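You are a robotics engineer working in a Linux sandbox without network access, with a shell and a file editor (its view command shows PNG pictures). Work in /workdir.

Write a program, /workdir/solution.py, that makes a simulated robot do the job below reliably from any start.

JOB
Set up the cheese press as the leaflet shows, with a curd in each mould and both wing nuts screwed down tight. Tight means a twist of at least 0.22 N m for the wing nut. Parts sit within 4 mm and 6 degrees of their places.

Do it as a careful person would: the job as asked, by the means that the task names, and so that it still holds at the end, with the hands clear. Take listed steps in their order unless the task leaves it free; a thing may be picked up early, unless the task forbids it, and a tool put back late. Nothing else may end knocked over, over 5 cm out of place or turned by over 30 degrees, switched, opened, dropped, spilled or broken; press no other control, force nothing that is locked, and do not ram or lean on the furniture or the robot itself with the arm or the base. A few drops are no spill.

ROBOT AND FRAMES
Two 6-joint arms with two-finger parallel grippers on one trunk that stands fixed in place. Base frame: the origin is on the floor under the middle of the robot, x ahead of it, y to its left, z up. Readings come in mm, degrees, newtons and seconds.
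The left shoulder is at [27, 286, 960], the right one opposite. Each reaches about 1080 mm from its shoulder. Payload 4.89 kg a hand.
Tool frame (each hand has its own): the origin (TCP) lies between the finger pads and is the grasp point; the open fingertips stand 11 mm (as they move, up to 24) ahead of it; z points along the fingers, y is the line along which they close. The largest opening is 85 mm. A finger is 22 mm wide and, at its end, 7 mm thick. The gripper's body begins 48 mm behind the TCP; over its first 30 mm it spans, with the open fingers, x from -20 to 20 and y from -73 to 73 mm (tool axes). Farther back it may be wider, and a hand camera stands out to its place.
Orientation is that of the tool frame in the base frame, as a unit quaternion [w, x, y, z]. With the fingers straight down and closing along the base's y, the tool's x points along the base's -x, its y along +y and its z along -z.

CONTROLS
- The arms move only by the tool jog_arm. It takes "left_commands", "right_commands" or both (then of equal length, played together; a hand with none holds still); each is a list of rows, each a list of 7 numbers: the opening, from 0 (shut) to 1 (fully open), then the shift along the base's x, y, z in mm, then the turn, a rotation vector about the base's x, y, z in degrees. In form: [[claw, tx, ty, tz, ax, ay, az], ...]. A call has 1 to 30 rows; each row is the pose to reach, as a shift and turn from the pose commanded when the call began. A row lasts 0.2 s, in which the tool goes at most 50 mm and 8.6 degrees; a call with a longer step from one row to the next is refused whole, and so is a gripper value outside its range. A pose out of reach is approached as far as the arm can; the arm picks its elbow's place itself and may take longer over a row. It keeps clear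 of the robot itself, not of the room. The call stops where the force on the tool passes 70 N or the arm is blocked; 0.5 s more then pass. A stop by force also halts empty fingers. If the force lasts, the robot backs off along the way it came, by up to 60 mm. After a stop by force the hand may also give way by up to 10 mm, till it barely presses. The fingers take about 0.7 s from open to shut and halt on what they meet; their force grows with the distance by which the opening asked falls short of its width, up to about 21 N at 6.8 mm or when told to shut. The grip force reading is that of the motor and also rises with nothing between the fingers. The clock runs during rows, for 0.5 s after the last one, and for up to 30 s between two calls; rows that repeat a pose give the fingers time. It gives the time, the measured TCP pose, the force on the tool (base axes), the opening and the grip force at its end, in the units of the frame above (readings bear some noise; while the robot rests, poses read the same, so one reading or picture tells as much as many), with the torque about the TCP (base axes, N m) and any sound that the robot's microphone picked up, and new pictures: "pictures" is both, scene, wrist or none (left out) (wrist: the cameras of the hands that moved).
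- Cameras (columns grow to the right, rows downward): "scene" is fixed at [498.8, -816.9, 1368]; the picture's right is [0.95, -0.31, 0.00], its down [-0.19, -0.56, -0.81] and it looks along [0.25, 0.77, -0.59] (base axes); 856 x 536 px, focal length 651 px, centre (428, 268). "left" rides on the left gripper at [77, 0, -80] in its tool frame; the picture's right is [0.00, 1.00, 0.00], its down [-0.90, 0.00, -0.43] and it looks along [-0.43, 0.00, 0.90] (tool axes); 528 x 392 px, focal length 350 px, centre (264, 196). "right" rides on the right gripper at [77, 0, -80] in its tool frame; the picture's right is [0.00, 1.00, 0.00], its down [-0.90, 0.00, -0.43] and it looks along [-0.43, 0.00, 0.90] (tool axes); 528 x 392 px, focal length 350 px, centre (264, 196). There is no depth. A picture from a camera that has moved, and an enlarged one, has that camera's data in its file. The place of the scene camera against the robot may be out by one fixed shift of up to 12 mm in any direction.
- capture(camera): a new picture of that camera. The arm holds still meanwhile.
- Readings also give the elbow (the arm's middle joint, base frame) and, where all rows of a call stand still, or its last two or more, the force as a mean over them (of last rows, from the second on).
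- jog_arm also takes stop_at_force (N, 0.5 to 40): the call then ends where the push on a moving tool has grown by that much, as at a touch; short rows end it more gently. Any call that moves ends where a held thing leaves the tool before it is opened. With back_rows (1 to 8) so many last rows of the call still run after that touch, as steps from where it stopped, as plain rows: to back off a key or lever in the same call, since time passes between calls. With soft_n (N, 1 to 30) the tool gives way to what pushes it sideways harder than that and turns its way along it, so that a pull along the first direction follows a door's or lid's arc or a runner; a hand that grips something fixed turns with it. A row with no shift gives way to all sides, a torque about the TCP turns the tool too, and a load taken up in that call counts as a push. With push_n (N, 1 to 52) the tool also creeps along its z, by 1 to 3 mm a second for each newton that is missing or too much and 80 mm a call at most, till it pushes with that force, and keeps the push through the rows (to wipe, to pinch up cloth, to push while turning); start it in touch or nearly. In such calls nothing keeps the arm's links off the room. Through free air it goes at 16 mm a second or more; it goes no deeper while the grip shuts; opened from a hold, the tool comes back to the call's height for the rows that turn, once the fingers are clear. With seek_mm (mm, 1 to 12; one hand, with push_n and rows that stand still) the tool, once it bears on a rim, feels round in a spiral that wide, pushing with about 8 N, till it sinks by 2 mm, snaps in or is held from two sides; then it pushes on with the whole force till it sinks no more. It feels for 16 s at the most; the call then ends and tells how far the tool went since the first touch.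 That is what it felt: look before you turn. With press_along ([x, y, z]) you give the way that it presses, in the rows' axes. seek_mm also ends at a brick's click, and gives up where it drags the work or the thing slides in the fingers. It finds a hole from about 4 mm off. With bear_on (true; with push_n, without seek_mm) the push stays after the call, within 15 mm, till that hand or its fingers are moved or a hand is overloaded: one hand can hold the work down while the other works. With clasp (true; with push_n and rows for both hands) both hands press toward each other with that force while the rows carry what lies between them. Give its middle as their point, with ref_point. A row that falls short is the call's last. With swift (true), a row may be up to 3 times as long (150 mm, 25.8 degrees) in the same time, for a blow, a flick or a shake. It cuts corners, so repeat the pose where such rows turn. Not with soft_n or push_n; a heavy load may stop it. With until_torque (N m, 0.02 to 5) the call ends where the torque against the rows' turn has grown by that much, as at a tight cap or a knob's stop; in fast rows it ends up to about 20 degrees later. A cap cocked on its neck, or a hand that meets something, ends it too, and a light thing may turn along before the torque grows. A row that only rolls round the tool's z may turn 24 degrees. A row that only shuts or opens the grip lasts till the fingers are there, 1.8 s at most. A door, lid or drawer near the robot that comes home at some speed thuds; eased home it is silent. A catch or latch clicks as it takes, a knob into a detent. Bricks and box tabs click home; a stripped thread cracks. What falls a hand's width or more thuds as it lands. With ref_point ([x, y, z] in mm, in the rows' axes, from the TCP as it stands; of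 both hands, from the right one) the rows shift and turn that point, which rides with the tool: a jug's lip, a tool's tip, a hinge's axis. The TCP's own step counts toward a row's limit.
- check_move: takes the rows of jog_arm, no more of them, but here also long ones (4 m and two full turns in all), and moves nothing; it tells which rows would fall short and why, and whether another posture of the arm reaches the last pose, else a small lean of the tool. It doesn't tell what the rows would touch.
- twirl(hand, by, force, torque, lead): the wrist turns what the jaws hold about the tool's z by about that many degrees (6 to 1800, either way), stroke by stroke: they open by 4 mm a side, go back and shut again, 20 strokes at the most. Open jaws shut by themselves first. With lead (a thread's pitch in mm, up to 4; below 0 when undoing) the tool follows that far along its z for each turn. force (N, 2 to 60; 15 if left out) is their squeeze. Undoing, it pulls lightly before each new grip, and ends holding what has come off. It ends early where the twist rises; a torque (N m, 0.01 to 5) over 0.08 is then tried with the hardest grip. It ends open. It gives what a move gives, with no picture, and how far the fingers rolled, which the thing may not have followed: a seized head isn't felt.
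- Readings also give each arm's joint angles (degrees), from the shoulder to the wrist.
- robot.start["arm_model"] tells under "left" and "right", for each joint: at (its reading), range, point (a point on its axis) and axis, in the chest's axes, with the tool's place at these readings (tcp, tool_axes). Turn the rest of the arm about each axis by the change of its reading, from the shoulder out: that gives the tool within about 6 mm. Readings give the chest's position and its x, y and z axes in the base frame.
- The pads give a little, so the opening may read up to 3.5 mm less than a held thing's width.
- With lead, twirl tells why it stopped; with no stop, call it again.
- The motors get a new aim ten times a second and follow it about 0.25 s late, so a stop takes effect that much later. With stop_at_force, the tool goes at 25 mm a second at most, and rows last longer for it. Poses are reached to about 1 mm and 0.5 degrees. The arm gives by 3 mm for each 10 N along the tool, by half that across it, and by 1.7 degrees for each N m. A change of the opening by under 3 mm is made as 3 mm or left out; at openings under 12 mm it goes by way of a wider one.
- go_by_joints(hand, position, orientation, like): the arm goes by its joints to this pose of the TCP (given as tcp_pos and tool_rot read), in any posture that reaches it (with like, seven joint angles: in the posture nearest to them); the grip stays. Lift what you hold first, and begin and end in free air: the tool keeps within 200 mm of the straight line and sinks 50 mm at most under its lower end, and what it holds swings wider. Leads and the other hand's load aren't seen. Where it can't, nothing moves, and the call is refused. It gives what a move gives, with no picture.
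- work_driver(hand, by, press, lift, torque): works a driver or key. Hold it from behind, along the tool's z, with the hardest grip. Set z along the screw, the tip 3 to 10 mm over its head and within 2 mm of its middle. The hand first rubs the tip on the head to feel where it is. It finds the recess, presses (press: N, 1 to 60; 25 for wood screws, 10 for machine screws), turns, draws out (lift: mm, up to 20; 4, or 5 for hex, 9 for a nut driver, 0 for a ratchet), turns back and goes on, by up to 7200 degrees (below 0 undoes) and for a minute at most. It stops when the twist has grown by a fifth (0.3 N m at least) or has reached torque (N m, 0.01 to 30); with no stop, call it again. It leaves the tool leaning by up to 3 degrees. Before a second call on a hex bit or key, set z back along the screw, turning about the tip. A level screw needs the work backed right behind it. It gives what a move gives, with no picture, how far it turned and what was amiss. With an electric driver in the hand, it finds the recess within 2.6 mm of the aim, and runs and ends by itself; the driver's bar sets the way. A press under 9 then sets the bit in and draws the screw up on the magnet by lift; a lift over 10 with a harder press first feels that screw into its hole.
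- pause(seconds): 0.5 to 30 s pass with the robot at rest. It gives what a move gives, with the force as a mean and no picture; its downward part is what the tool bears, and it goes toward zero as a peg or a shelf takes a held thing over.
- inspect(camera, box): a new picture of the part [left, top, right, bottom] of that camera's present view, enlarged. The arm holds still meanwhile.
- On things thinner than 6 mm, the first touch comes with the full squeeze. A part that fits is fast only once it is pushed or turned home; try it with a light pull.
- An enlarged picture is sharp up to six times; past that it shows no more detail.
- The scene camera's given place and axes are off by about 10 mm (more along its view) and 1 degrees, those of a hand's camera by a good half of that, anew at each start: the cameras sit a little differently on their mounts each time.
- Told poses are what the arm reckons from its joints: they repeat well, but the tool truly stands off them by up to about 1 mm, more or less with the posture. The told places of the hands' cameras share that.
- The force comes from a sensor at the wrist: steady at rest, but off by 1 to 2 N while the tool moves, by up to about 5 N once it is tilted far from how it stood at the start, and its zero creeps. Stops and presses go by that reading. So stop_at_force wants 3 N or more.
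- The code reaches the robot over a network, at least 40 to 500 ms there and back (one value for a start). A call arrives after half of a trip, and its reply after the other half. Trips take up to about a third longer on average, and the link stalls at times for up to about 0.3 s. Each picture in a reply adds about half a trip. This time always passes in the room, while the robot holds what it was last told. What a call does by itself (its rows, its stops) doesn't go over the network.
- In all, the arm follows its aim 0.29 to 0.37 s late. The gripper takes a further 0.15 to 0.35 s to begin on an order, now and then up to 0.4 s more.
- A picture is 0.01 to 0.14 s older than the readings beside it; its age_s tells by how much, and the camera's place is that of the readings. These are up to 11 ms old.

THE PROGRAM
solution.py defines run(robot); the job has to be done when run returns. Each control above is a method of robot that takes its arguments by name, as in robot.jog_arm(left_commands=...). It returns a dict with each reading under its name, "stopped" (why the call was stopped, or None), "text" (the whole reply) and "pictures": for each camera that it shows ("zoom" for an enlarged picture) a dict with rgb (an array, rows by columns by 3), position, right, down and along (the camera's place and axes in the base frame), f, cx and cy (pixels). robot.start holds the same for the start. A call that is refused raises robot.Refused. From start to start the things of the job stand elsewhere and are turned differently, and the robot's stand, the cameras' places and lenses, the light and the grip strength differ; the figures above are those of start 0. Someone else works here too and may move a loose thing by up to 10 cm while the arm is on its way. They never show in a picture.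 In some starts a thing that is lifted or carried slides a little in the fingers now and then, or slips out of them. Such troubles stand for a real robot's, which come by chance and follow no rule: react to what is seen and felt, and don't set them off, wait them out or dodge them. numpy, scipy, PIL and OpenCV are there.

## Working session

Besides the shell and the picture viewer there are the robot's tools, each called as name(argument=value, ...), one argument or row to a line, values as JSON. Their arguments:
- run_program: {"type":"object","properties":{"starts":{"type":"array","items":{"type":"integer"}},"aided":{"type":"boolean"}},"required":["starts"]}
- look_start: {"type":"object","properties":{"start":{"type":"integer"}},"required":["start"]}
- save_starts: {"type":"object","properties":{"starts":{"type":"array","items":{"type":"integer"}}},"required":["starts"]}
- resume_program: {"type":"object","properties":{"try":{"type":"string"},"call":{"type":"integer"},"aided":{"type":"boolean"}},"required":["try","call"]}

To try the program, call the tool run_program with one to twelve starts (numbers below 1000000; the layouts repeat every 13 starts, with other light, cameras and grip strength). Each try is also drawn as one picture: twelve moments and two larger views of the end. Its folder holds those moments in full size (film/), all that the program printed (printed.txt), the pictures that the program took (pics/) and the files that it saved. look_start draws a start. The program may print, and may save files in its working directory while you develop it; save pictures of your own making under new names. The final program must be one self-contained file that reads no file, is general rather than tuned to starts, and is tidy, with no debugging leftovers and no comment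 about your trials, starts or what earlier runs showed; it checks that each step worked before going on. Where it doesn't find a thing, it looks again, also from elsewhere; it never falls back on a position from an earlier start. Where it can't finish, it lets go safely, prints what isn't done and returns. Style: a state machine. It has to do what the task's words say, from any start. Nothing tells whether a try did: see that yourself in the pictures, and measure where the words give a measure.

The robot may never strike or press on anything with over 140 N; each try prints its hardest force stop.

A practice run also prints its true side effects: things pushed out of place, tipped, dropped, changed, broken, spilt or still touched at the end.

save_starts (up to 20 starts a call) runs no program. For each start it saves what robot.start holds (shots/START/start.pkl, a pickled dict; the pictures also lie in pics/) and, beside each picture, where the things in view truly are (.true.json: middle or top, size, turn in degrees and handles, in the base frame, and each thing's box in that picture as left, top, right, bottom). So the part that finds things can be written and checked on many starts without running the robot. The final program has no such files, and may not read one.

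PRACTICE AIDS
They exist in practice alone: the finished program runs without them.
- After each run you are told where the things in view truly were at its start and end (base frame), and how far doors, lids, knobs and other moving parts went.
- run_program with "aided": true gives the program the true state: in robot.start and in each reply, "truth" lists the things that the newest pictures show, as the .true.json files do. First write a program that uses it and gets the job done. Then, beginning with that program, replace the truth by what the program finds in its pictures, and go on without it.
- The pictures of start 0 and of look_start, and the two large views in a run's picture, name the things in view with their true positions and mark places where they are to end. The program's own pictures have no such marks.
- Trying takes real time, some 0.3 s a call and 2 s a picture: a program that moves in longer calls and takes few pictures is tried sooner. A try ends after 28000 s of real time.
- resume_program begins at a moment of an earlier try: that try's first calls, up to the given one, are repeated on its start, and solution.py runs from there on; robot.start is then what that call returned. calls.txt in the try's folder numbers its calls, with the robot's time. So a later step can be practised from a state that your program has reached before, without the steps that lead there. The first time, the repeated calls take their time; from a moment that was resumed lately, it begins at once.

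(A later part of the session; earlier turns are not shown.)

```bash
cd /workdir; ls; ls dev; wc -l dev/[a-hx]_*.py; ls runs | tail -30
```

```text
dev
pics
runs
shots
solution.py
start0
P.pkl
a_geom.py
b_shape.py
bak22
base0.py
build.sh
c_kind.py
cal.pkl
cal2.pkl
d_view.py
dv.py
e_scene.py
ed.py
f_plan.py
g_arm.py
h_job.py
h_job_v1.txt
layouts.pkl
mont.py
p1.py
st.py
t1.py
t2.py
t3.py
t4.py
t5.py
t6.py
t7.py
t8.py
t9.py
x_dbg.py
x_id.py
x_id_old.py
x_rec.py
   161 dev/a_geom.py
   336 dev/b_shape.py
   112 dev/c_kind.py
   267 dev/d_view.py
   227 dev/e_scene.py
   280 dev/f_plan.py
    94 dev/g_arm.py
   633 dev/h_job.py
   145 dev/x_dbg.py
    35 dev/x_id.py
   116 dev/x_id_old.py
    46 dev/x_rec.py
  2452 total
012_start6
013_start0
014_start0
015_start0
016_start0
017_start0
018_start0
019_start0
020_start0
021_start0
022_start1
022_start10
022_start11
022_start12
022_start2
022_start3
022_start4
022_start5
022_start6
022_start7
022_start8
022_start9
023_start11
023_start3
023_start4
023_start5
023_start6
023_start7
023_start8
023_start9
```

```bash
cd /workdir; cat dev/h_job.py
```

```text
# ---------------------------------------------------------------- the job

LIKELY_HEIGHT = 742.0
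BAR_TOP, PITCH, SNUG, TIGHT = 174.0, 1.25, 0.12, 0.35
WING_OPENING, FORK_OPENING, FORK_PLAY = WING_SPAN + 14, 22.0, 25.0
MOST_ROLL, MOST_STROKES, HOLDING_FORCE = 155.0, 100, 20.0
# Where a part that sticks on its way in is tried next: along and across the camera's view.
PECKS = ((0, 0), (1.3, 0), (-1.3, 0), (0, 1.3), (0, -1.3), (2.6, 0), (-2.6, 0))


class Seat:
    """A place in the press: its kind of part, x and height on the base, how far the part sinks past the rim, how far
    the hand may lean, and from how high the part finds its own way down."""

    def __init__(self, kind, x, z, depth, most_lean, free_fall=4.0):
        self.kind, self.x, self.z, self.depth, self.most_lean, self.free_fall = kind, x, z, depth, most_lean, free_fall
        self.on_post, self.thing, self.snug, self.tight = z + depth == POST_TOP, None, False, False


def seats_in_order():
    pockets, posts = (-POCKET_X, POCKET_X), (-POST_X, POST_X)
    return ([Seat(PAN, 0, 28, 5, 42, 2.25)] + [Seat(MOULD, x, 32, 13, 22) for x in pockets]
            + [Seat(CURD, x, 32, 58, 22, 15) for x in pockets] + [Seat(FOLLOWER, x, 80, 10, 32) for x in pockets]
            + [Seat(WOODEN_BAR, 0, 118, 76, 15)] + [Seat(SPRING, x, 132, 62, 22, 42) for x in posts]
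            + [Seat(RED_BAR, 0, 162, 32, 15)] + [Seat(NUT, x, 182, 12, 22) for x in posts])


class Job:
    """The state machine. Each state is a method that returns the next one."""

    def __init__(self, robot):
        self.robot, self.arms = robot, [Arm(robot, "left"), Arm(robot, "right")]
        self.scene, self.seats = None, seats_in_order()
        self.thing = self.seat = self.site = self.grasp = self.taken_from = self.last_seen = None
        self.worker = self.holder = None
        self.arm, self.views, self.failed = self.arms[0], [], []
        self.handlings = self.troubles = self.reviews = self.mishaps = self.strokes = 0

    def run(self):
        state = self.survey
        while state:
            try:
                state = state()
            except (Trouble, self.robot.Refused) as trouble:
                print("Trouble:", trouble)
                self.troubles += 1
                state = self.recover if self.troubles < 25 else self.finish if self.troubles < 28 else self.report

    @property
    def base(self):
        return self.scene.all(BASE)[0]

    def placed(self):
        return [seat.thing for seat in self.seats if seat.thing]

    def loose(self, *kinds):
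        return [thing for thing in self.scene.things if thing.kind in kinds and thing not in self.placed()]

    def nearest_arm(self, things):
        middle = np.mean([thing.middle for thing in things], axis=0)
        return min(self.arms, key=lambda arm: np.linalg.norm(middle - arm.kinematics.root))

    # -------------------------------------------------------------- moving and looking

    def park(self, arm):
        if not arm.parked:
            arm.follow(route(self.scene, arm, arm.home, swept_hand(arm.width), step=45))

    def travel(self, arm, goal, opening=FULL_OPENING):
        """Takes a hand to a pose, with what it holds, after the other one has got out of the way."""
        if not self.holder:
            self.park(self.arms[arm is self.arms[0]])
        self.arm = arm
        if self.grasp:
            balls = np.vstack([hand_balls(self.grasp.width), self.thing.kind.balls(self.grasp.held)])
            arm.follow(route(self.scene, arm, goal, balls, [self.thing], 6 if self.thing.kind is BASE else 25))
        else:
            arm.asked = opening
            arm.follow(route(self.scene, arm, goal, swept_hand(max(opening, arm.width)), step=45))

    def overview(self, arm, target, yaw, lean=0.0):
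        """A picture of the target from high above, the hand leaning outward as far as its reach demands."""
        outward = np.cross(unit((target - arm.kinematics.root) * (1, 1, 0)), Z)
        tools = hand_pose((0, 0, 0), yaw, np.arange(lean, 45, 3)[:, None] * outward)
        cameras = tools @ MOUNT
        tools = shifted(tools, target - cameras[:, :3, 3] - 400 * cameras[:, :3, 2])
        tools[:, 2, 3] = np.maximum(tools[:, 2, 3], target[2] + 270)
        goal = tools[np.argmax(np.minimum(arm.kinematics.spare(tools), 10))]
        if self.scene:
            self.travel(arm, goal)
        else:
            arm.move(goal, 45)
        return arm.look()

    def sweep(self, turn_by=0.0):
        """Pictures of the whole board and what is round it."""
        views = []
        for arm in sorted(self.arms, key=lambda arm: arm.parked):
            for x, y, yaw, lean in ((270, -40, 0, 0), (290, 60, -80, 10), (40, 90, -85, 15), (20, -30, 0, 0),
                                    (60, 20, 65, 10), (270, 50, 80, 10)):
                target = apply(self.scene.board.place, (-arm.sign * x, y, BOARD_THICKNESS))
                views.append(self.overview(arm, target, arm.sign * yaw + turn_by, lean))
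        return views

    def close_look(self, thing, unlike=(), border=20.0):
        """An enlarged picture of a thing by the better placed camera, from another side than the views in unlike."""
        sights = [view.place[:3, 2] for view in unlike]
        options = [(*viewpoint(self.scene, arm, thing.middle, 270, sights), arm) for arm in self.arms]
        near = self.nearest_arm([thing])
        cost, tool, arm = min(options, key=lambda o: o[0] + 2 * (o[2] is not near) + 1.5 * o[2].parked)
        if not np.isfinite(cost):
            raise Trouble(f"no view of the {thing.kind.name}")
        self.travel(arm, tool)
        return arm.zoom(apply(thing.place, thing.kind.hull), border)

    def move_press(self, place):
        """Notes that the base stands at place, and with it all that is fitted."""
        change = place @ inverse(self.base.place)
        self.base.place = place
        for thing in self.placed():
            thing.place = change @ thing.place

    def find_missing(self, views):
        for kind in PARTS:
            for margin in (0, 130) if kind is WOODEN_BAR else (130,):
                wanted = kind.count - len(self.scene.all(kind))
                for thing in self.scene.search(kind, views, wanted, margin) if wanted else ():
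                    self.scene.set_top_outward(thing)

    # -------------------------------------------------------------- states: finding and choosing

    def survey(self):
        """Finds the board and the base, calibrates the hand cameras, and finds the parts."""
        self.scene, views = None, []
        for arm in self.arms:
            target = np.array([790, arm.sign * 260, LIKELY_HEIGHT])
            own = [self.overview(arm, target, arm.sign * yaw + 10 * self.troubles) for yaw in (-30, 30)]
            arm.camera.balance(own)
            views += own
            if arm is self.arms[0]:
                arm.move(arm.home, 45)
        board = rough_board(views, LIKELY_HEIGHT)
        if board is None:
            raise Trouble("the board is not in sight")
        self.scene = Scene(board)
        views += self.sweep()
        for arm in self.arms:
            own = [view for view in views if view.camera is arm.camera]
            arm.camera.balance(own)
            calibrate_on_fingers(arm.camera, own)
        self.scene.board.place = rough_board(views, LIKELY_HEIGHT)
        if not self.scene.settle(views):
            raise Trouble("the base is not in sight")
        self.find_missing(views)
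        return self.choose

    def review(self):
        """Looks everything over again, each time from elsewhere, and with care where a thing was last seen."""
        self.reviews += 1
        views = self.sweep((0, 25, -25)[self.reviews % 3])
        if self.last_seen:
            arm, spot = self.nearest_arm([self.last_seen]), np.r_[self.last_seen.middle[:2], LIKELY_HEIGHT]
            views += [self.overview(arm, spot, heading(spot - arm.kinematics.root) + yaw) for yaw in (-75, 0, 75)]
        places = [self.base.place] + [thing.place for thing in Scene(self.scene.board.place).search(BASE, views, 1, 60)]
        fits = []
        for place in places:
            self.move_press(max(place @ BASE.spins, key=lambda spun: spun[:3, 0] @ places[0][:3, 0]))
            fits.append(self.scene.refit(self.base, views, (6, 6, 0.3, 0.02, 0.02, 4)))
        self.move_press(max(fits, key=lambda base: base.support).place)
        self.scene.things = [thing for thing in self.scene.things if thing not in self.loose(*PARTS)]
        self.find_missing(views)
        return self.choose

    def choose(self):
        """Picks the next thing to move: the base and what is in its way, then the parts in the leaflet's order."""
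        self.thing = self.seat = self.site = None
        self.mishaps = 0
        empty = [seat for seat in self.seats if not seat.thing]
        if not empty:
            return self.hold_base
        if any(len(self.scene.all(kind)) < kind.count for kind in PARTS) and self.reviews < 2:
            return self.review
        if self.handlings > 45 or not self.loose(empty[0].kind):
            return self.review if self.reviews < 10 and self.handlings <= 45 else self.finish
        if len(empty) == len(self.seats):
            self.thing = self.plan_site()
        if not self.thing:
            candidates = self.loose(empty[0].kind)
            self.thing = min(candidates, key=lambda t: tilt(t.place) + np.linalg.norm(t.middle - self.base.middle) / 10)
            root = self.nearest_arm(candidates).kinematics.root
            self.seat = max((seat for seat in empty if seat.kind is empty[0].kind),
                            key=lambda seat: np.linalg.norm(apply(self.base.place, (seat.x, 0, 0)) - root))
        return self.locate

    def plan_site(self):
        """Chooses where the base is to stand. Returns what has to be moved for that, or None."""
        loose = self.loose(*PARTS)
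        post_arm, pocket_arm = (self.nearest_arm(self.scene.all(kind) or loose) for kind in (NUT, MOULD))
        places, costs = base_sites(self.scene, post_arm, pocket_arm)
        if np.isfinite(costs[0]):
            return None
        places, costs = places[np.isfinite(costs)], costs[np.isfinite(costs)]
        gaps = np.array([gaps_to_base(places, thing.kind.balls(thing.place)[:, :3]) for thing in loose])
        costs += np.sum(np.maximum(45 - gaps, 0) / 15 + 20 * (gaps < 10), axis=0)
        costs += 100 * (gaps_to_base(places, apply(self.scene.board.place, BOARD.surface)) < 10)
        best = np.argmin(costs)
        self.site = places[best]
        return loose[np.argmin(gaps[:, best])] if gaps[:, best].min() < 10 else self.base

    def locate(self):
        """Takes a close look at the thing, and a second one if it doesn't stand level."""
        self.views = [self.close_look(self.thing)]
        if tilt(self.thing.place) > 1:
            self.views.append(self.close_look(self.thing, self.views))
        if not self.scene.measure(self.thing, self.views):
            return self.lose_track
        if tilt(self.thing.place) < 3:
            self.scene.let_settle(self.thing)
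        return self.take

    def lose_track(self):
        print(f"The {self.thing.kind.name} is not where it was.")
        self.last_seen = self.thing
        return self.review if self.reviews < 12 else self.finish

    # -------------------------------------------------------------- states: taking and setting down

    def goal(self, seat):
        """Where a part belongs, and the part that it sits in, if any, each as last seen."""
        host = {MOULD: PAN, CURD: MOULD, FOLLOWER: MOULD}.get(seat.kind)
        goal = self.base.place @ pose(position=(seat.x, 0, seat.z))
        for other in self.seats:
            if other.kind is host and other.x in (0, seat.x):
                offset = other.thing.place[:3, 3] - apply(self.base.place, (other.x, 0, 0))
                return shifted(goal, offset * (1, 1, 0)), other.thing
        return goal, None

    def rim(self, seat):
        return self.base.place[2, 3] + seat.z + seat.depth

    def final_placing(self, grasp):
        """Cost and tool pose for putting the thing straight where it belongs."""
        kind, seat = self.thing.kind, self.seat
        if kind is BASE:
            return best_placing(self.scene, grasp, self.thing, self.site @ kind.spins, most_lean=20)
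        if not seat:
            return np.inf, None
        spins = MOULD.spins if kind is NUT else kind.spins
        floor = self.rim(seat) + 2.5 if kind is CURD else -np.inf
        return best_placing(self.scene, grasp, self.thing, self.goal(seat)[0] @ spins, 0.0, seat.depth + 15,
                            seat.most_lean, floor, 40)

    def spots(self, arms):
        reserved = [] if self.site is None else Thing(BASE, self.site).solids()
        return free_spots(self.scene, arms, self.thing, reserved)

    def plan_grasp(self):
        """The best grasp that takes the thing to its place or, failing that, to a better one on the board."""
        options = [grasp for arm in self.arms for grasp in grasps(self.scene, arm, self.thing)]
        for grasp in options:
            grasp.cost += 1.5 * grasp.arm.parked + 1.5 * self.failed.count((self.thing.kind, grasp.family))
        options.sort(key=lambda grasp: grasp.cost)
        spots = {arm: self.spots([arm]) for arm in self.arms}
        for placing in (self.final_placing, lambda g: best_setting_down(self.scene, g, self.thing, spots[g.arm])):
            best, least = None, np.inf
            for grasp in options:
                cost, grasp.release = placing(grasp) if grasp.cost < least else (np.inf, None)
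                if grasp.cost + cost < least:
                    best, least = grasp, grasp.cost + cost
            if best:
                return best
        raise Trouble(f"no way to take the {self.thing.kind.name}")

    def take(self):
        """Grips the thing, after a last look at it, and lifts it."""
        self.handlings += 1
        thing, grasp = self.thing, self.plan_grasp()
        arm, before = grasp.arm, Thing(thing.kind, thing.place)
        self.travel(arm, backed(grasp.tool, BACK_OFF), grasp.opening)
        view = arm.zoom(apply(thing.place, thing.kind.hull))
        now = self.scene.refit(thing, [view])
        if now.score < 0.35:
            return self.lose_track
        if np.linalg.norm(now.middle - before.middle) > 4:
            thing.place = now.place
            return self.locate
        self.views = [old for old in self.views if old.camera is arm.camera] + [view]
        self.scene.measure(thing, self.views)
        if thing.kind.turned(before.place, thing.place) > 4:
            return self.take
        tool = shifted(grasp.tool, (thing.middle - before.middle) * (1, 1, not grasp.at_ground))
        if not self.grip(grasp, tool):
            print(f"The fingers did not get the {thing.kind.name}.")
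            self.failed.append((thing.kind, grasp.family))
            arm.set_fingers(grasp.opening)
< truncated lines 298-335 >
...t, slid = self.scene.refit(self.thing, [view], (6, 6, 2, 1, 1, 8), 30), True
        else:
            best, slid = fit_in_hand(kind, view, grasp.as_taken, grasp.width)
        if best.support < 0.35:
            raise Trouble(f"the {kind.name} doesn't show in the fingers")
        grasp.held, self.thing.place = inverse(view.tool) @ best.place, best.place
        if slid:
            grasp.as_taken = grasp.held
        return view

    def carry(self):
        """Sees how the thing is held, and takes it to its place if it can go there."""
        self.look_at_held()
        cost, tool = self.final_placing(self.grasp)
        if not np.isfinite(cost):
            return self.set_aside
        if self.thing.kind is BASE:
            return self.set_down(tool)
        self.travel(self.arm, self.looking_pose(tool))
        return self.fit_in

    def set_aside(self):
        """Puts the thing on a free spot of the board, from where it can be taken in a better way, or else back."""
        user = self.nearest_arm([self.base] + self.loose(self.thing.kind))
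        spots = self.spots([self.arm, user]) or self.spots([self.arm])
        cost, tool = best_setting_down(self.scene, self.grasp, self.thing, spots)
        if not np.isfinite(cost):
            cost, tool = best_placing(self.scene, self.grasp, self.thing, self.taken_from[None])
        if not np.isfinite(cost):
            raise Trouble(f"no place to put the {self.thing.kind.name}")
        return self.set_down(tool)

    def set_down(self, tool):
        """Takes the thing to where this tool pose puts it, and lowers it unless it has shifted on the way."""
        self.travel(self.arm, shifted(tool, 20 * Z))
        planned = apply(self.arm.tool @ self.grasp.held, self.thing.kind.hull)
        self.look_at_held()
        if np.abs(apply(self.thing.place, self.thing.kind.hull) - planned).max() > 12:
            return self.carry
        self.lower_and_let_go()
        return self.check_set_down

    def lower_and_let_go(self):
        thing, arm = self.thing, self.arm
        gap = self.scene.gap(thing.kind, arm.tool @ self.grasp.held, leave_out=thing)[0]
        arm.feel(shifted(arm.tool, -(gap + 8) * Z), 6 if thing.kind is BASE else 3, 12)
        self.let_go()

    def let_go(self):
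        self.thing.place = self.arm.tool @ self.grasp.held
        self.arm.set_fingers(self.grasp.opening)
        self.grasp = None
        self.arm.move(backed(self.arm.tool, BACK_OFF))

    def check_set_down(self):
        """Sees where the thing has come to stand."""
        thing = self.thing
        self.scene.let_settle(thing)
        views = [self.close_look(thing)]
        if thing.kind is BASE:
            views.append(self.close_look(thing, views))
        if not self.scene.measure(thing, views):
            return self.lose_track
        return self.review if self.mishaps else self.choose

    # -------------------------------------------------------------- states: fitting a part

    def over_seat(self, tool):
        """The tool pose raised until the camera sees the seat under the held part."""
        return shifted(tool, (self.rim(self.seat) + (26 if self.seat.on_post else 8) - (tool @ self.grasp.held)[2, 3]) * Z)

    def looking_pose(self, tool):
        """The same, but beside the posts for a bar, which would hide them."""
        inward = tool[:3, 1] * np.sign(tool[:3, 1] @ (self.arm.kinematics.root - tool[:3, 3]))
        return shifted(self.over_seat(tool), 45 * self.seat.kind.bar * inward)

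    def aim(self):
        """Measures the press, the held part and its seat. Returns the pose that the part is to get."""
        seat, arm, thing = self.seat, self.arm, self.thing
        thing.place = arm.tool @ self.grasp.held
        base = self.scene.refit(self.base, [arm.look()], (4, 4, 0.05, 0.02, 0.02, 2))
        if base.support > 0.5:
            self.move_press(base.place)
        goal, host = self.goal(seat)
        if seat.on_post:
            posts = [self.base.place @ pose(position=(x, 0, 0)) for x in ((seat.x,) if seat.x else (-POST_X, POST_X))]
            post = Thing(POST, min(posts, key=lambda place: apart(place, arm.tool @ MOUNT)))
            view = self.look_at_held(apply(post.place, POST.hull))
            found = fit(POST.shape, post.place, [view], (1, 1, 0.4, 0.02, 0.02, 0.02), CLOSE_REACHES, self.scene.solids([self.base]))
            seen = found.support > 0.5 and found.count > 15
            goal = shifted(goal, (found.place[:3, 3] - post.place[:3, 3]) * (seen, seen, 0))
        else:
            view = self.look_at_held(apply(goal, MOULD.hull))
            seen = host and self.scene.measure(host, [view], (1.5, 1.5, 0.05, 0.02, 0.02, 1), 3)
            goal = self.goal(seat)[0]
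        if not seen and base.support <= 0.5:
            raise Trouble("the press is not where it was")
        upright = turn(shortest_turn(thing.place[:3, 2], Z)) @ thing.place[:3, :3]
        if seat.kind.round or seat.kind is NUT:
            return pose(upright, goal[:3, 3])
        return max(goal @ seat.kind.spins, key=lambda place: place[:3, 0] @ upright[:, 0])

    def line_up(self):
        """Brings the part upright over its seat. Returns the tool pose that seats it."""
        seat, grasp, arm = self.seat, self.grasp, self.arm
        for _ in range(3):
            tool = self.aim() @ inverse(grasp.held)
            if arm.miss(self.looking_pose(tool)) < 7:
                break
            others = self.scene.obstacles([self.thing] + self.placed())
            if not np.isfinite(rate(arm, tool[None], [self.over_seat(tool)[None]], grasp.balls - (0, 0, 0, 3), others)[0]):
                raise Trouble(f"the {seat.kind.name} can't go in as it is held")
            arm.move(self.looking_pose(tool), 5)
        if seat.kind.bar:
            arm.move(self.over_seat(tool), 10)
        return tool

    def fit_in(self):
        """Lowers the part until it rests in its seat, and lets go. A curd is let down the last stretch."""
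        seat, grasp, arm = self.seat, self.grasp, self.arm
        for along, across in PECKS:
            tool = shifted(self.line_up(), along * unit(np.cross(arm.tool[:3, 1], Z)))
            if seat.kind.bar:
                tool = turned_about(tool, np.degrees(across / (2 * POST_X)) * Z, apply(tool, MOUNT[:3, 3]))
            else:
                tool = shifted(tool, across * tool[:3, 1])
            arm.move(shifted(tool, (seat.depth + 5) * Z), 6)
            if seat.kind is CURD:
                short = self.rim(seat) + 2.5 - apply(tool, grasp.balls[:, :3])[:, 2].min()
                left = arm.feel(shifted(tool, max(short, 0) * Z), 5) or 0
            else:
                left = (arm.feel(shifted(tool, -3 * Z), 5, 6) or 0) - 3
            if not grasp.holds or left < seat.free_fall:
                place = tool @ grasp.held
                self.let_go()
                self.thing.place = place
                return self.check_fitted
            print(f"The {seat.kind.name} stuck {left:.1f} mm over its seat.")
            arm.move(self.over_seat(arm.tool), 6)
            arm.move(self.looking_pose(tool), 10)
        raise Trouble(f"the {seat.kind.name} does not go in")

    def check_fitted(self):
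        """Looks whether the part sits where it belongs; if that is in doubt, also from two other sides."""
        thing, seat = self.thing, self.seat
        goal = self.goal(seat)[0]
        views = [self.arm.zoom(apply(thing.place, thing.kind.hull))]
        seen = self.scene.refit(thing, views, (2, 2, 0.7, 0.7, 0.7, 3), 3)
        if seen.support < 0.6 or np.linalg.norm(seen.place[:3, 3] - goal[:3, 3]) > 3.5 or tilt(seen.place) > 3:
            views = [self.close_look(thing)]
            views.append(self.close_look(thing, views))
            seen = self.scene.refit(thing, views, (6, 6, 6, 8, 8, 8))
            if seen.score < LEAST_SCORE:
                return self.lose_track
            thing.place = seen.place
            if apart(seen.place, goal) > 4 or abs(seen.place[2, 3] - goal[2, 3]) > 3.5 or tilt(seen.place) > 6:
                print(f"The {thing.kind.name} does not sit right.")
                return self.choose
        upright = turn(shortest_turn(seen.place[:3, 2], Z)) @ seen.place[:3, :3]
        thing.place = pose(upright, np.r_[seen.place[:2, 3], goal[2, 3]])
        seat.thing, self.last_seen = thing, None
        return self.choose

    # -------------------------------------------------------------- states: the wing nuts

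    def nut_seats(self):
        return [seat for seat in self.seats if seat.kind is NUT]

    def hold_base(self):
        """One hand presses the base onto the board, or it would turn with the nuts that the other hand screws down."""
        tops = np.array([seat.thing.middle + 30 * Z for seat in self.nut_seats()])
        self.worker = max(self.arms, key=lambda arm: arm.kinematics.spare(arm.facing(tops)).min())
        arm = self.arms[self.worker is self.arms[0]]
        tool = pressing_pose(self.scene, arm, room_for_turning(self.worker, tops))
        if tool is not None:
            self.travel(arm, backed(tool, BACK_OFF), 0)
            base = self.scene.refit(self.base, [arm.look()], (4, 4, 0.05, 0.02, 0.02, 2))
            if base.support < 0.4 or apart(base.place, self.base.place) > 5:
                raise Trouble("the press is not where it was")
            arm.move(tool)
            if arm.feel(shifted(tool, -22 * Z), 4, 22) is None:
                raise Trouble("the fingers do not meet the base")
            self.holder = arm
            arm.play(np.array([arm.tool] * 8), push_n=HOLDING_FORCE, press_along=[0, 0, -1], bear_on=True)
        return self.choose_nut

    def release_base(self):
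        arm, self.holder = self.holder, None
        if arm:
            arm.move(shifted(backed(arm.tool, 20), 10 * Z), 6)

    def choose_nut(self):
        """Picks the higher of the nuts that are not tight; they go down in turns, so that the bars stay level."""
        slack = [seat for seat in self.nut_seats() if not seat.tight]
        if not slack or self.strokes > MOST_STROKES:
            return self.finish
        self.seat = max(slack, key=lambda seat: seat.thing.place[2, 3])
        self.thing = self.seat.thing
        return self.reach_nut

    def fork(self):
        """The tool pose, with the wrist wound back, in which the fingers stand beside the hub and behind the wings."""
        place = self.thing.place
        tools = hand_pose(apply(place, (0, 0, 5 + pad_tip(FORK_OPENING))), heading(place[:3, 0]) + np.array([-15, 165]))
        rolls = self.worker.kinematics.solve(tools)[1]
        return tools[np.argmin(np.where(rolls > -MOST_ROLL, rolls, np.inf))]

    def look_at_nut(self, slack, spread):
        """Corrects the place of the nut on its post."""
        nut = self.thing
        if not self.scene.measure(nut, [self.worker.zoom(apply(nut.place, NUT.hull))], (*slack, 0.05, 0.05, 10), spread):
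            raise Trouble("the wing nut is not where it was")

    def reach_nut(self):
        """Brings the open fingers down round the wings."""
        arm = self.worker
        self.travel(arm, shifted(self.fork(), 30 * Z), WING_OPENING)
        self.look_at_nut((1, 1, 0.5), 4)
        arm.move(shifted(self.fork(), 20 * Z))
        if (arm.feel(self.fork(), 5) or 0) > 2.5:
            raise Trouble("the fingers do not get round the wing nut")
        return self.turn_nut

    def turn_nut(self):
        """One stroke of up to half a turn: fast while the nut runs freely, slowly up to the full twist near the bar."""
        arm, seat, nut = self.worker, self.seat, self.thing
        other, = [other for other in self.nut_seats() if other is not seat]
        bar_top = self.base.place[2, 3] + BAR_TOP
        self.strokes += 1
        seat.snug |= nut.place[2, 3] < bar_top + 0.8
        rate, twist = (4, TIGHT) if seat.snug else (15, SNUG)
        start = arm.wrist_roll()
        angle = min(180 + FORK_PLAY, MOST_ROLL - start, 30 * rate)
        arm.set_fingers(FORK_OPENING)
        resists = "torque" in (arm.roll(angle, rate, PITCH * angle / 360, until_torque=twist) or "")
        turned = max(arm.wrist_roll() - start - FORK_PLAY, 0)
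        nut.place = flat_pose(*nut.place[:2, 3], nut.place[2, 3] - PITCH * turned / 360, heading(nut.place[:3, 0]) - turned)
        seat.tight, seat.snug = resists and seat.snug, resists or seat.snug
        other.tight &= turned < 20
        arm.set_fingers(WING_OPENING)
        ahead = nut.place[2, 3] < min(bar_top + 0.8, other.thing.place[2, 3] - 0.3) and not other.tight
        if seat.tight or ahead or self.strokes > MOST_STROKES:
            arm.move(shifted(arm.tool, 30 * Z))
            return self.choose_nut
        return self.wind_back

    def wind_back(self):
        """Turns the open hand back for the next stroke."""
        arm = self.worker
        arm.roll(arm.wrist_roll(self.fork()) - arm.wrist_roll(), 23)
        self.look_at_nut((0.2, 0.2, 0.15), 1)
        if arm.miss(self.fork()) > 2:
            arm.move(self.fork())
        return self.turn_nut

    # -------------------------------------------------------------- states: mishaps and the end

    def recover(self):
        """Gets the hand free, puts down what it still holds, and has everything looked over."""
        arm = self.arm
        self.mishaps += 1
        self.release_base()
        if not self.scene or not self.scene.all(BASE):
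            for arm in self.arms:
                arm.move(arm.home, 45)
            return self.survey
        if self.grasp and self.grasp.holds:
            if self.mishaps < 3:
                arm.move(shifted(arm.tool, 10 * Z), 5)
                return self.set_aside
            self.lower_and_let_go()
        elif self.grasp:
            self.let_go()
            if self.seat and apart(self.thing.place, self.goal(self.seat)[0]) < 25:
                self.thing.place = shifted(self.thing.place, self.goal(self.seat)[0][:3, 3] - self.thing.place[:3, 3])
                return self.check_fitted
        elif arm.tool[2, 3] < self.scene.table + 260:
            arm.set_fingers(max(arm.width, arm.asked, WING_OPENING * (self.strokes > 0)))
            arm.move(backed(arm.tool, BACK_OFF))
        self.last_seen = self.thing
        return self.review

    def finish(self):
        """Leaves the hands empty and clear."""
        self.release_base()
        if self.grasp:
            self.lower_and_let_go()
        for arm in sorted(self.arms, key=lambda arm: arm is not self.arm) if self.scene else ():
            self.park(arm)
        return self.report

    def report(self):
        undone = [f"a {seat.kind.name} is not fitted" for seat in self.seats if not seat.thing]
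        undone += ["a wing nut is not tight" for seat in self.seats if seat.kind is NUT and not seat.tight]
        print("Not done: " + "; ".join(undone) + "." if undone else "The press is set up and both wing nuts are tight.")


def run(robot):
    Job(robot).run()
```

```bash
cd /workdir; sed -n 295,340p dev/h_job.py; cat dev/g_arm.py
```

```text
            print(f"The fingers did not get the {thing.kind.name}.")
            self.failed.append((thing.kind, grasp.family))
            arm.set_fingers(grasp.opening)
            arm.move(backed(arm.tool, BACK_OFF))
            self.mishaps += 1
            return self.locate if self.mishaps < 2 else self.lose_track
        self.grasp, self.taken_from = grasp, thing.place
        if grasp.at_ground:
            return self.stand_up
        arm.move(shifted(arm.tool, (15 if thing.kind is BASE else 25) * Z), 6)
        return self.carry

    def stand_up(self):
        """Puts a fallen nut on its foot. It creeps out of a grip at the very fingertips, so this is one move."""
        self.travel(self.arm, shifted(self.grasp.release, 1.0 * Z))
        self.let_go()
        return self.check_set_down

    def grip(self, grasp, tool):
        """Brings the fingers round the thing, feeling for the ground if need be, and shuts them. Returns success."""
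        arm = grasp.arm
        if (arm.feel(tool, 5) or 0) > 2.5:
            return False
        if grasp.at_ground:
            advance = (pad_tip(grasp.width) - pad_tip(arm.width)) * -tool[2, 2]
            arm.feel(shifted(tool, -(advance + 4) * Z), 3, 12)
            tool = shifted(tool, np.clip(arm.tool[2, 3] + advance + 0.9 - tool[2, 3], -1.5, 1.5) * Z)
            arm.move(shifted(tool, -0.4 * Z), 2)
        arm.set_fingers(grasp.width - 2.5 if self.thing.kind is CURD else 0)
        grasp.held = grasp.as_taken = shifted(grasp.held, (inverse(arm.tool) @ tool)[:3, 3] * (1, 0, 1))
        return -4.5 < arm.width - grasp.width < 3

    def look_at_held(self, also=np.zeros((0, 3))):
        """Finds how the thing sits in the fingers; it may have slid or turned. Returns the picture."""
        grasp, kind = self.grasp, self.thing.kind
        if not grasp.holds:
            raise Trouble(f"the {kind.name} has left the fingers")
        self.thing.place = self.arm.tool @ grasp.held
        view = self.arm.zoom(np.vstack([apply(self.thing.place, kind.hull), also]), 15)
        if kind is BASE:
            best, slid = self.scene.refit(self.thing, [view], (6, 6, 2, 1, 1, 8), 30), True
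        else:
            best, slid = fit_in_hand(kind, view, grasp.as_taken, grasp.width)
        if best.support < 0.35:
            raise Trouble(f"the {kind.name} doesn't show in the fingers")
        grasp.held, self.thing.place = inverse(view.tool) @ best.place, best.place


# ---------------------------------------------------------------- an arm

FULL_OPENING = 85.0


class Arm:
    """One arm with its gripper and camera."""

    def __init__(self, robot, side):
        self.robot, self.side, self.sign = robot, side, 1 if side == "left" else -1
        self.kinematics, self.camera = Kinematics(robot.start, side), Camera()
        self.home = hand_pose(self.kinematics.root + (360, self.sign * 10, 130))
        self.asked = FULL_OPENING
        self.lens = robot.start["pictures"][side]
        self.note(robot.start)

    def note(self, reply):
        w, x, y, z = reply[self.side + "_tool_rot"]
        self.tool = pose(Rotation.from_quat([x, y, z, w]).as_matrix(), reply[self.side + "_tcp_pos"])
        self.width = reply[self.side + "_width"]
        self.force, self.torque = np.array(reply[self.side + "_ft_force"]), np.array(reply[self.side + "_wrist_torque"])

    def facing(self, points):
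        """Upright tool poses at the points, with the wrist in the middle of its range."""
        return hand_pose(points, heading(points - self.kinematics.root))

    def play(self, poses, **options):
        """Moves through the poses. Returns why that ended early, or None."""
        for first in range(0, len(poses), 30):
            part = poses[first:first + 30]
            rows = np.c_[np.full(len(part), self.asked / FULL_OPENING), part[:, :3, 3] - self.tool[:3, 3],
                         turn_vector(part[:, :3, :3] @ self.tool[:3, :3].T)]
            reply = self.robot.jog_arm(**{self.side + "_commands": rows.round(3).tolist()}, **options)
            self.note(reply)
            if reply["stopped"]:
                return reply["stopped"]
        return None

    @property
    def parked(self):
        return self.miss(self.home) < 20

    def miss(self, goal):
        """How far the tool is from a pose, a degree counting as 2 mm."""
        return np.linalg.norm(np.r_[goal[:3, 3] - self.tool[:3, 3], 2 * turn_vector(goal[:3, :3] @ self.tool[:3, :3].T)])

    def follow(self, poses):
        """Moves through free air and makes sure that the tool arrives."""
        goal = poses[-1]
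        stopped = self.play(np.concatenate([poses, goal[None]]))
        if not stopped and self.miss(goal) > 2.5:
            stopped = self.play(self.kinematics.between(self.tool, goal, 10))
        if stopped or self.miss(goal) > 8:
            raise Trouble(f"the {self.side} hand did not arrive ({stopped})")

    def move(self, goal, step=15.0):
        self.follow(self.kinematics.between(self.tool, goal, step))

    def feel(self, goal, force, slow=5.0):
        """Moves straight to goal, the last stretch slowly, until it meets that force. Returns the way left, or None."""
        way = goal[:3, 3] - self.tool[:3, 3]
        near = shifted(goal, -unit(way) * min(slow, np.linalg.norm(way)))
        poses = np.concatenate([self.kinematics.between(self.tool, near, 4.5), self.kinematics.between(near, goal, 1.2)])
        if self.play(poses, stop_at_force=force):
            return float((goal[:3, 3] - self.tool[:3, 3]) @ unit(way))
        return None

    def wrist_roll(self, tool=None):
        return float(self.kinematics.solve(self.tool if tool is None else tool)[1])

    def roll(self, angle, rate, sink=0.0, **options):
        """Turns the upright hand about its own axis, clockwise from above, sinking as it goes."""
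        count = int(np.ceil(abs(angle) / rate))
        share = np.arange(1, count + 1)[:, None] / max(count, 1)
        return self.play(shifted(self.tool @ pose(turn(share * angle * Z)), -share * sink * Z), **options) if count else None

    def set_fingers(self, opening):
        self.asked = float(np.clip(opening, 0, FULL_OPENING))
        self.play(self.tool[None])

    def look(self):
        return View(self.robot.capture(camera=self.side)["pictures"][self.side], self.camera, self.width)

    def zoom(self, points, border=12.0):
        """An enlarged picture that holds the points."""
        local = apply(inverse(self.tool @ MOUNT @ self.camera.fix), points)
        depth, middle = np.maximum(local[:, 2:], 20), np.array([self.lens["cx"], self.lens["cy"]])
        pixels, pad = middle + self.lens["f"] * local[:, :2] / depth, self.lens["f"] * border / depth
        low, high = np.clip((pixels - pad).min(0), 0, 2 * middle - 60), np.clip((pixels + pad).max(0), 60, 2 * middle)
        box = np.r_[low, np.maximum(high, low + 40)]
        reply = self.robot.inspect(camera=self.side, box=[int(round(v)) for v in box])
        return View(reply["pictures"]["zoom"], self.camera, self.width)
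```

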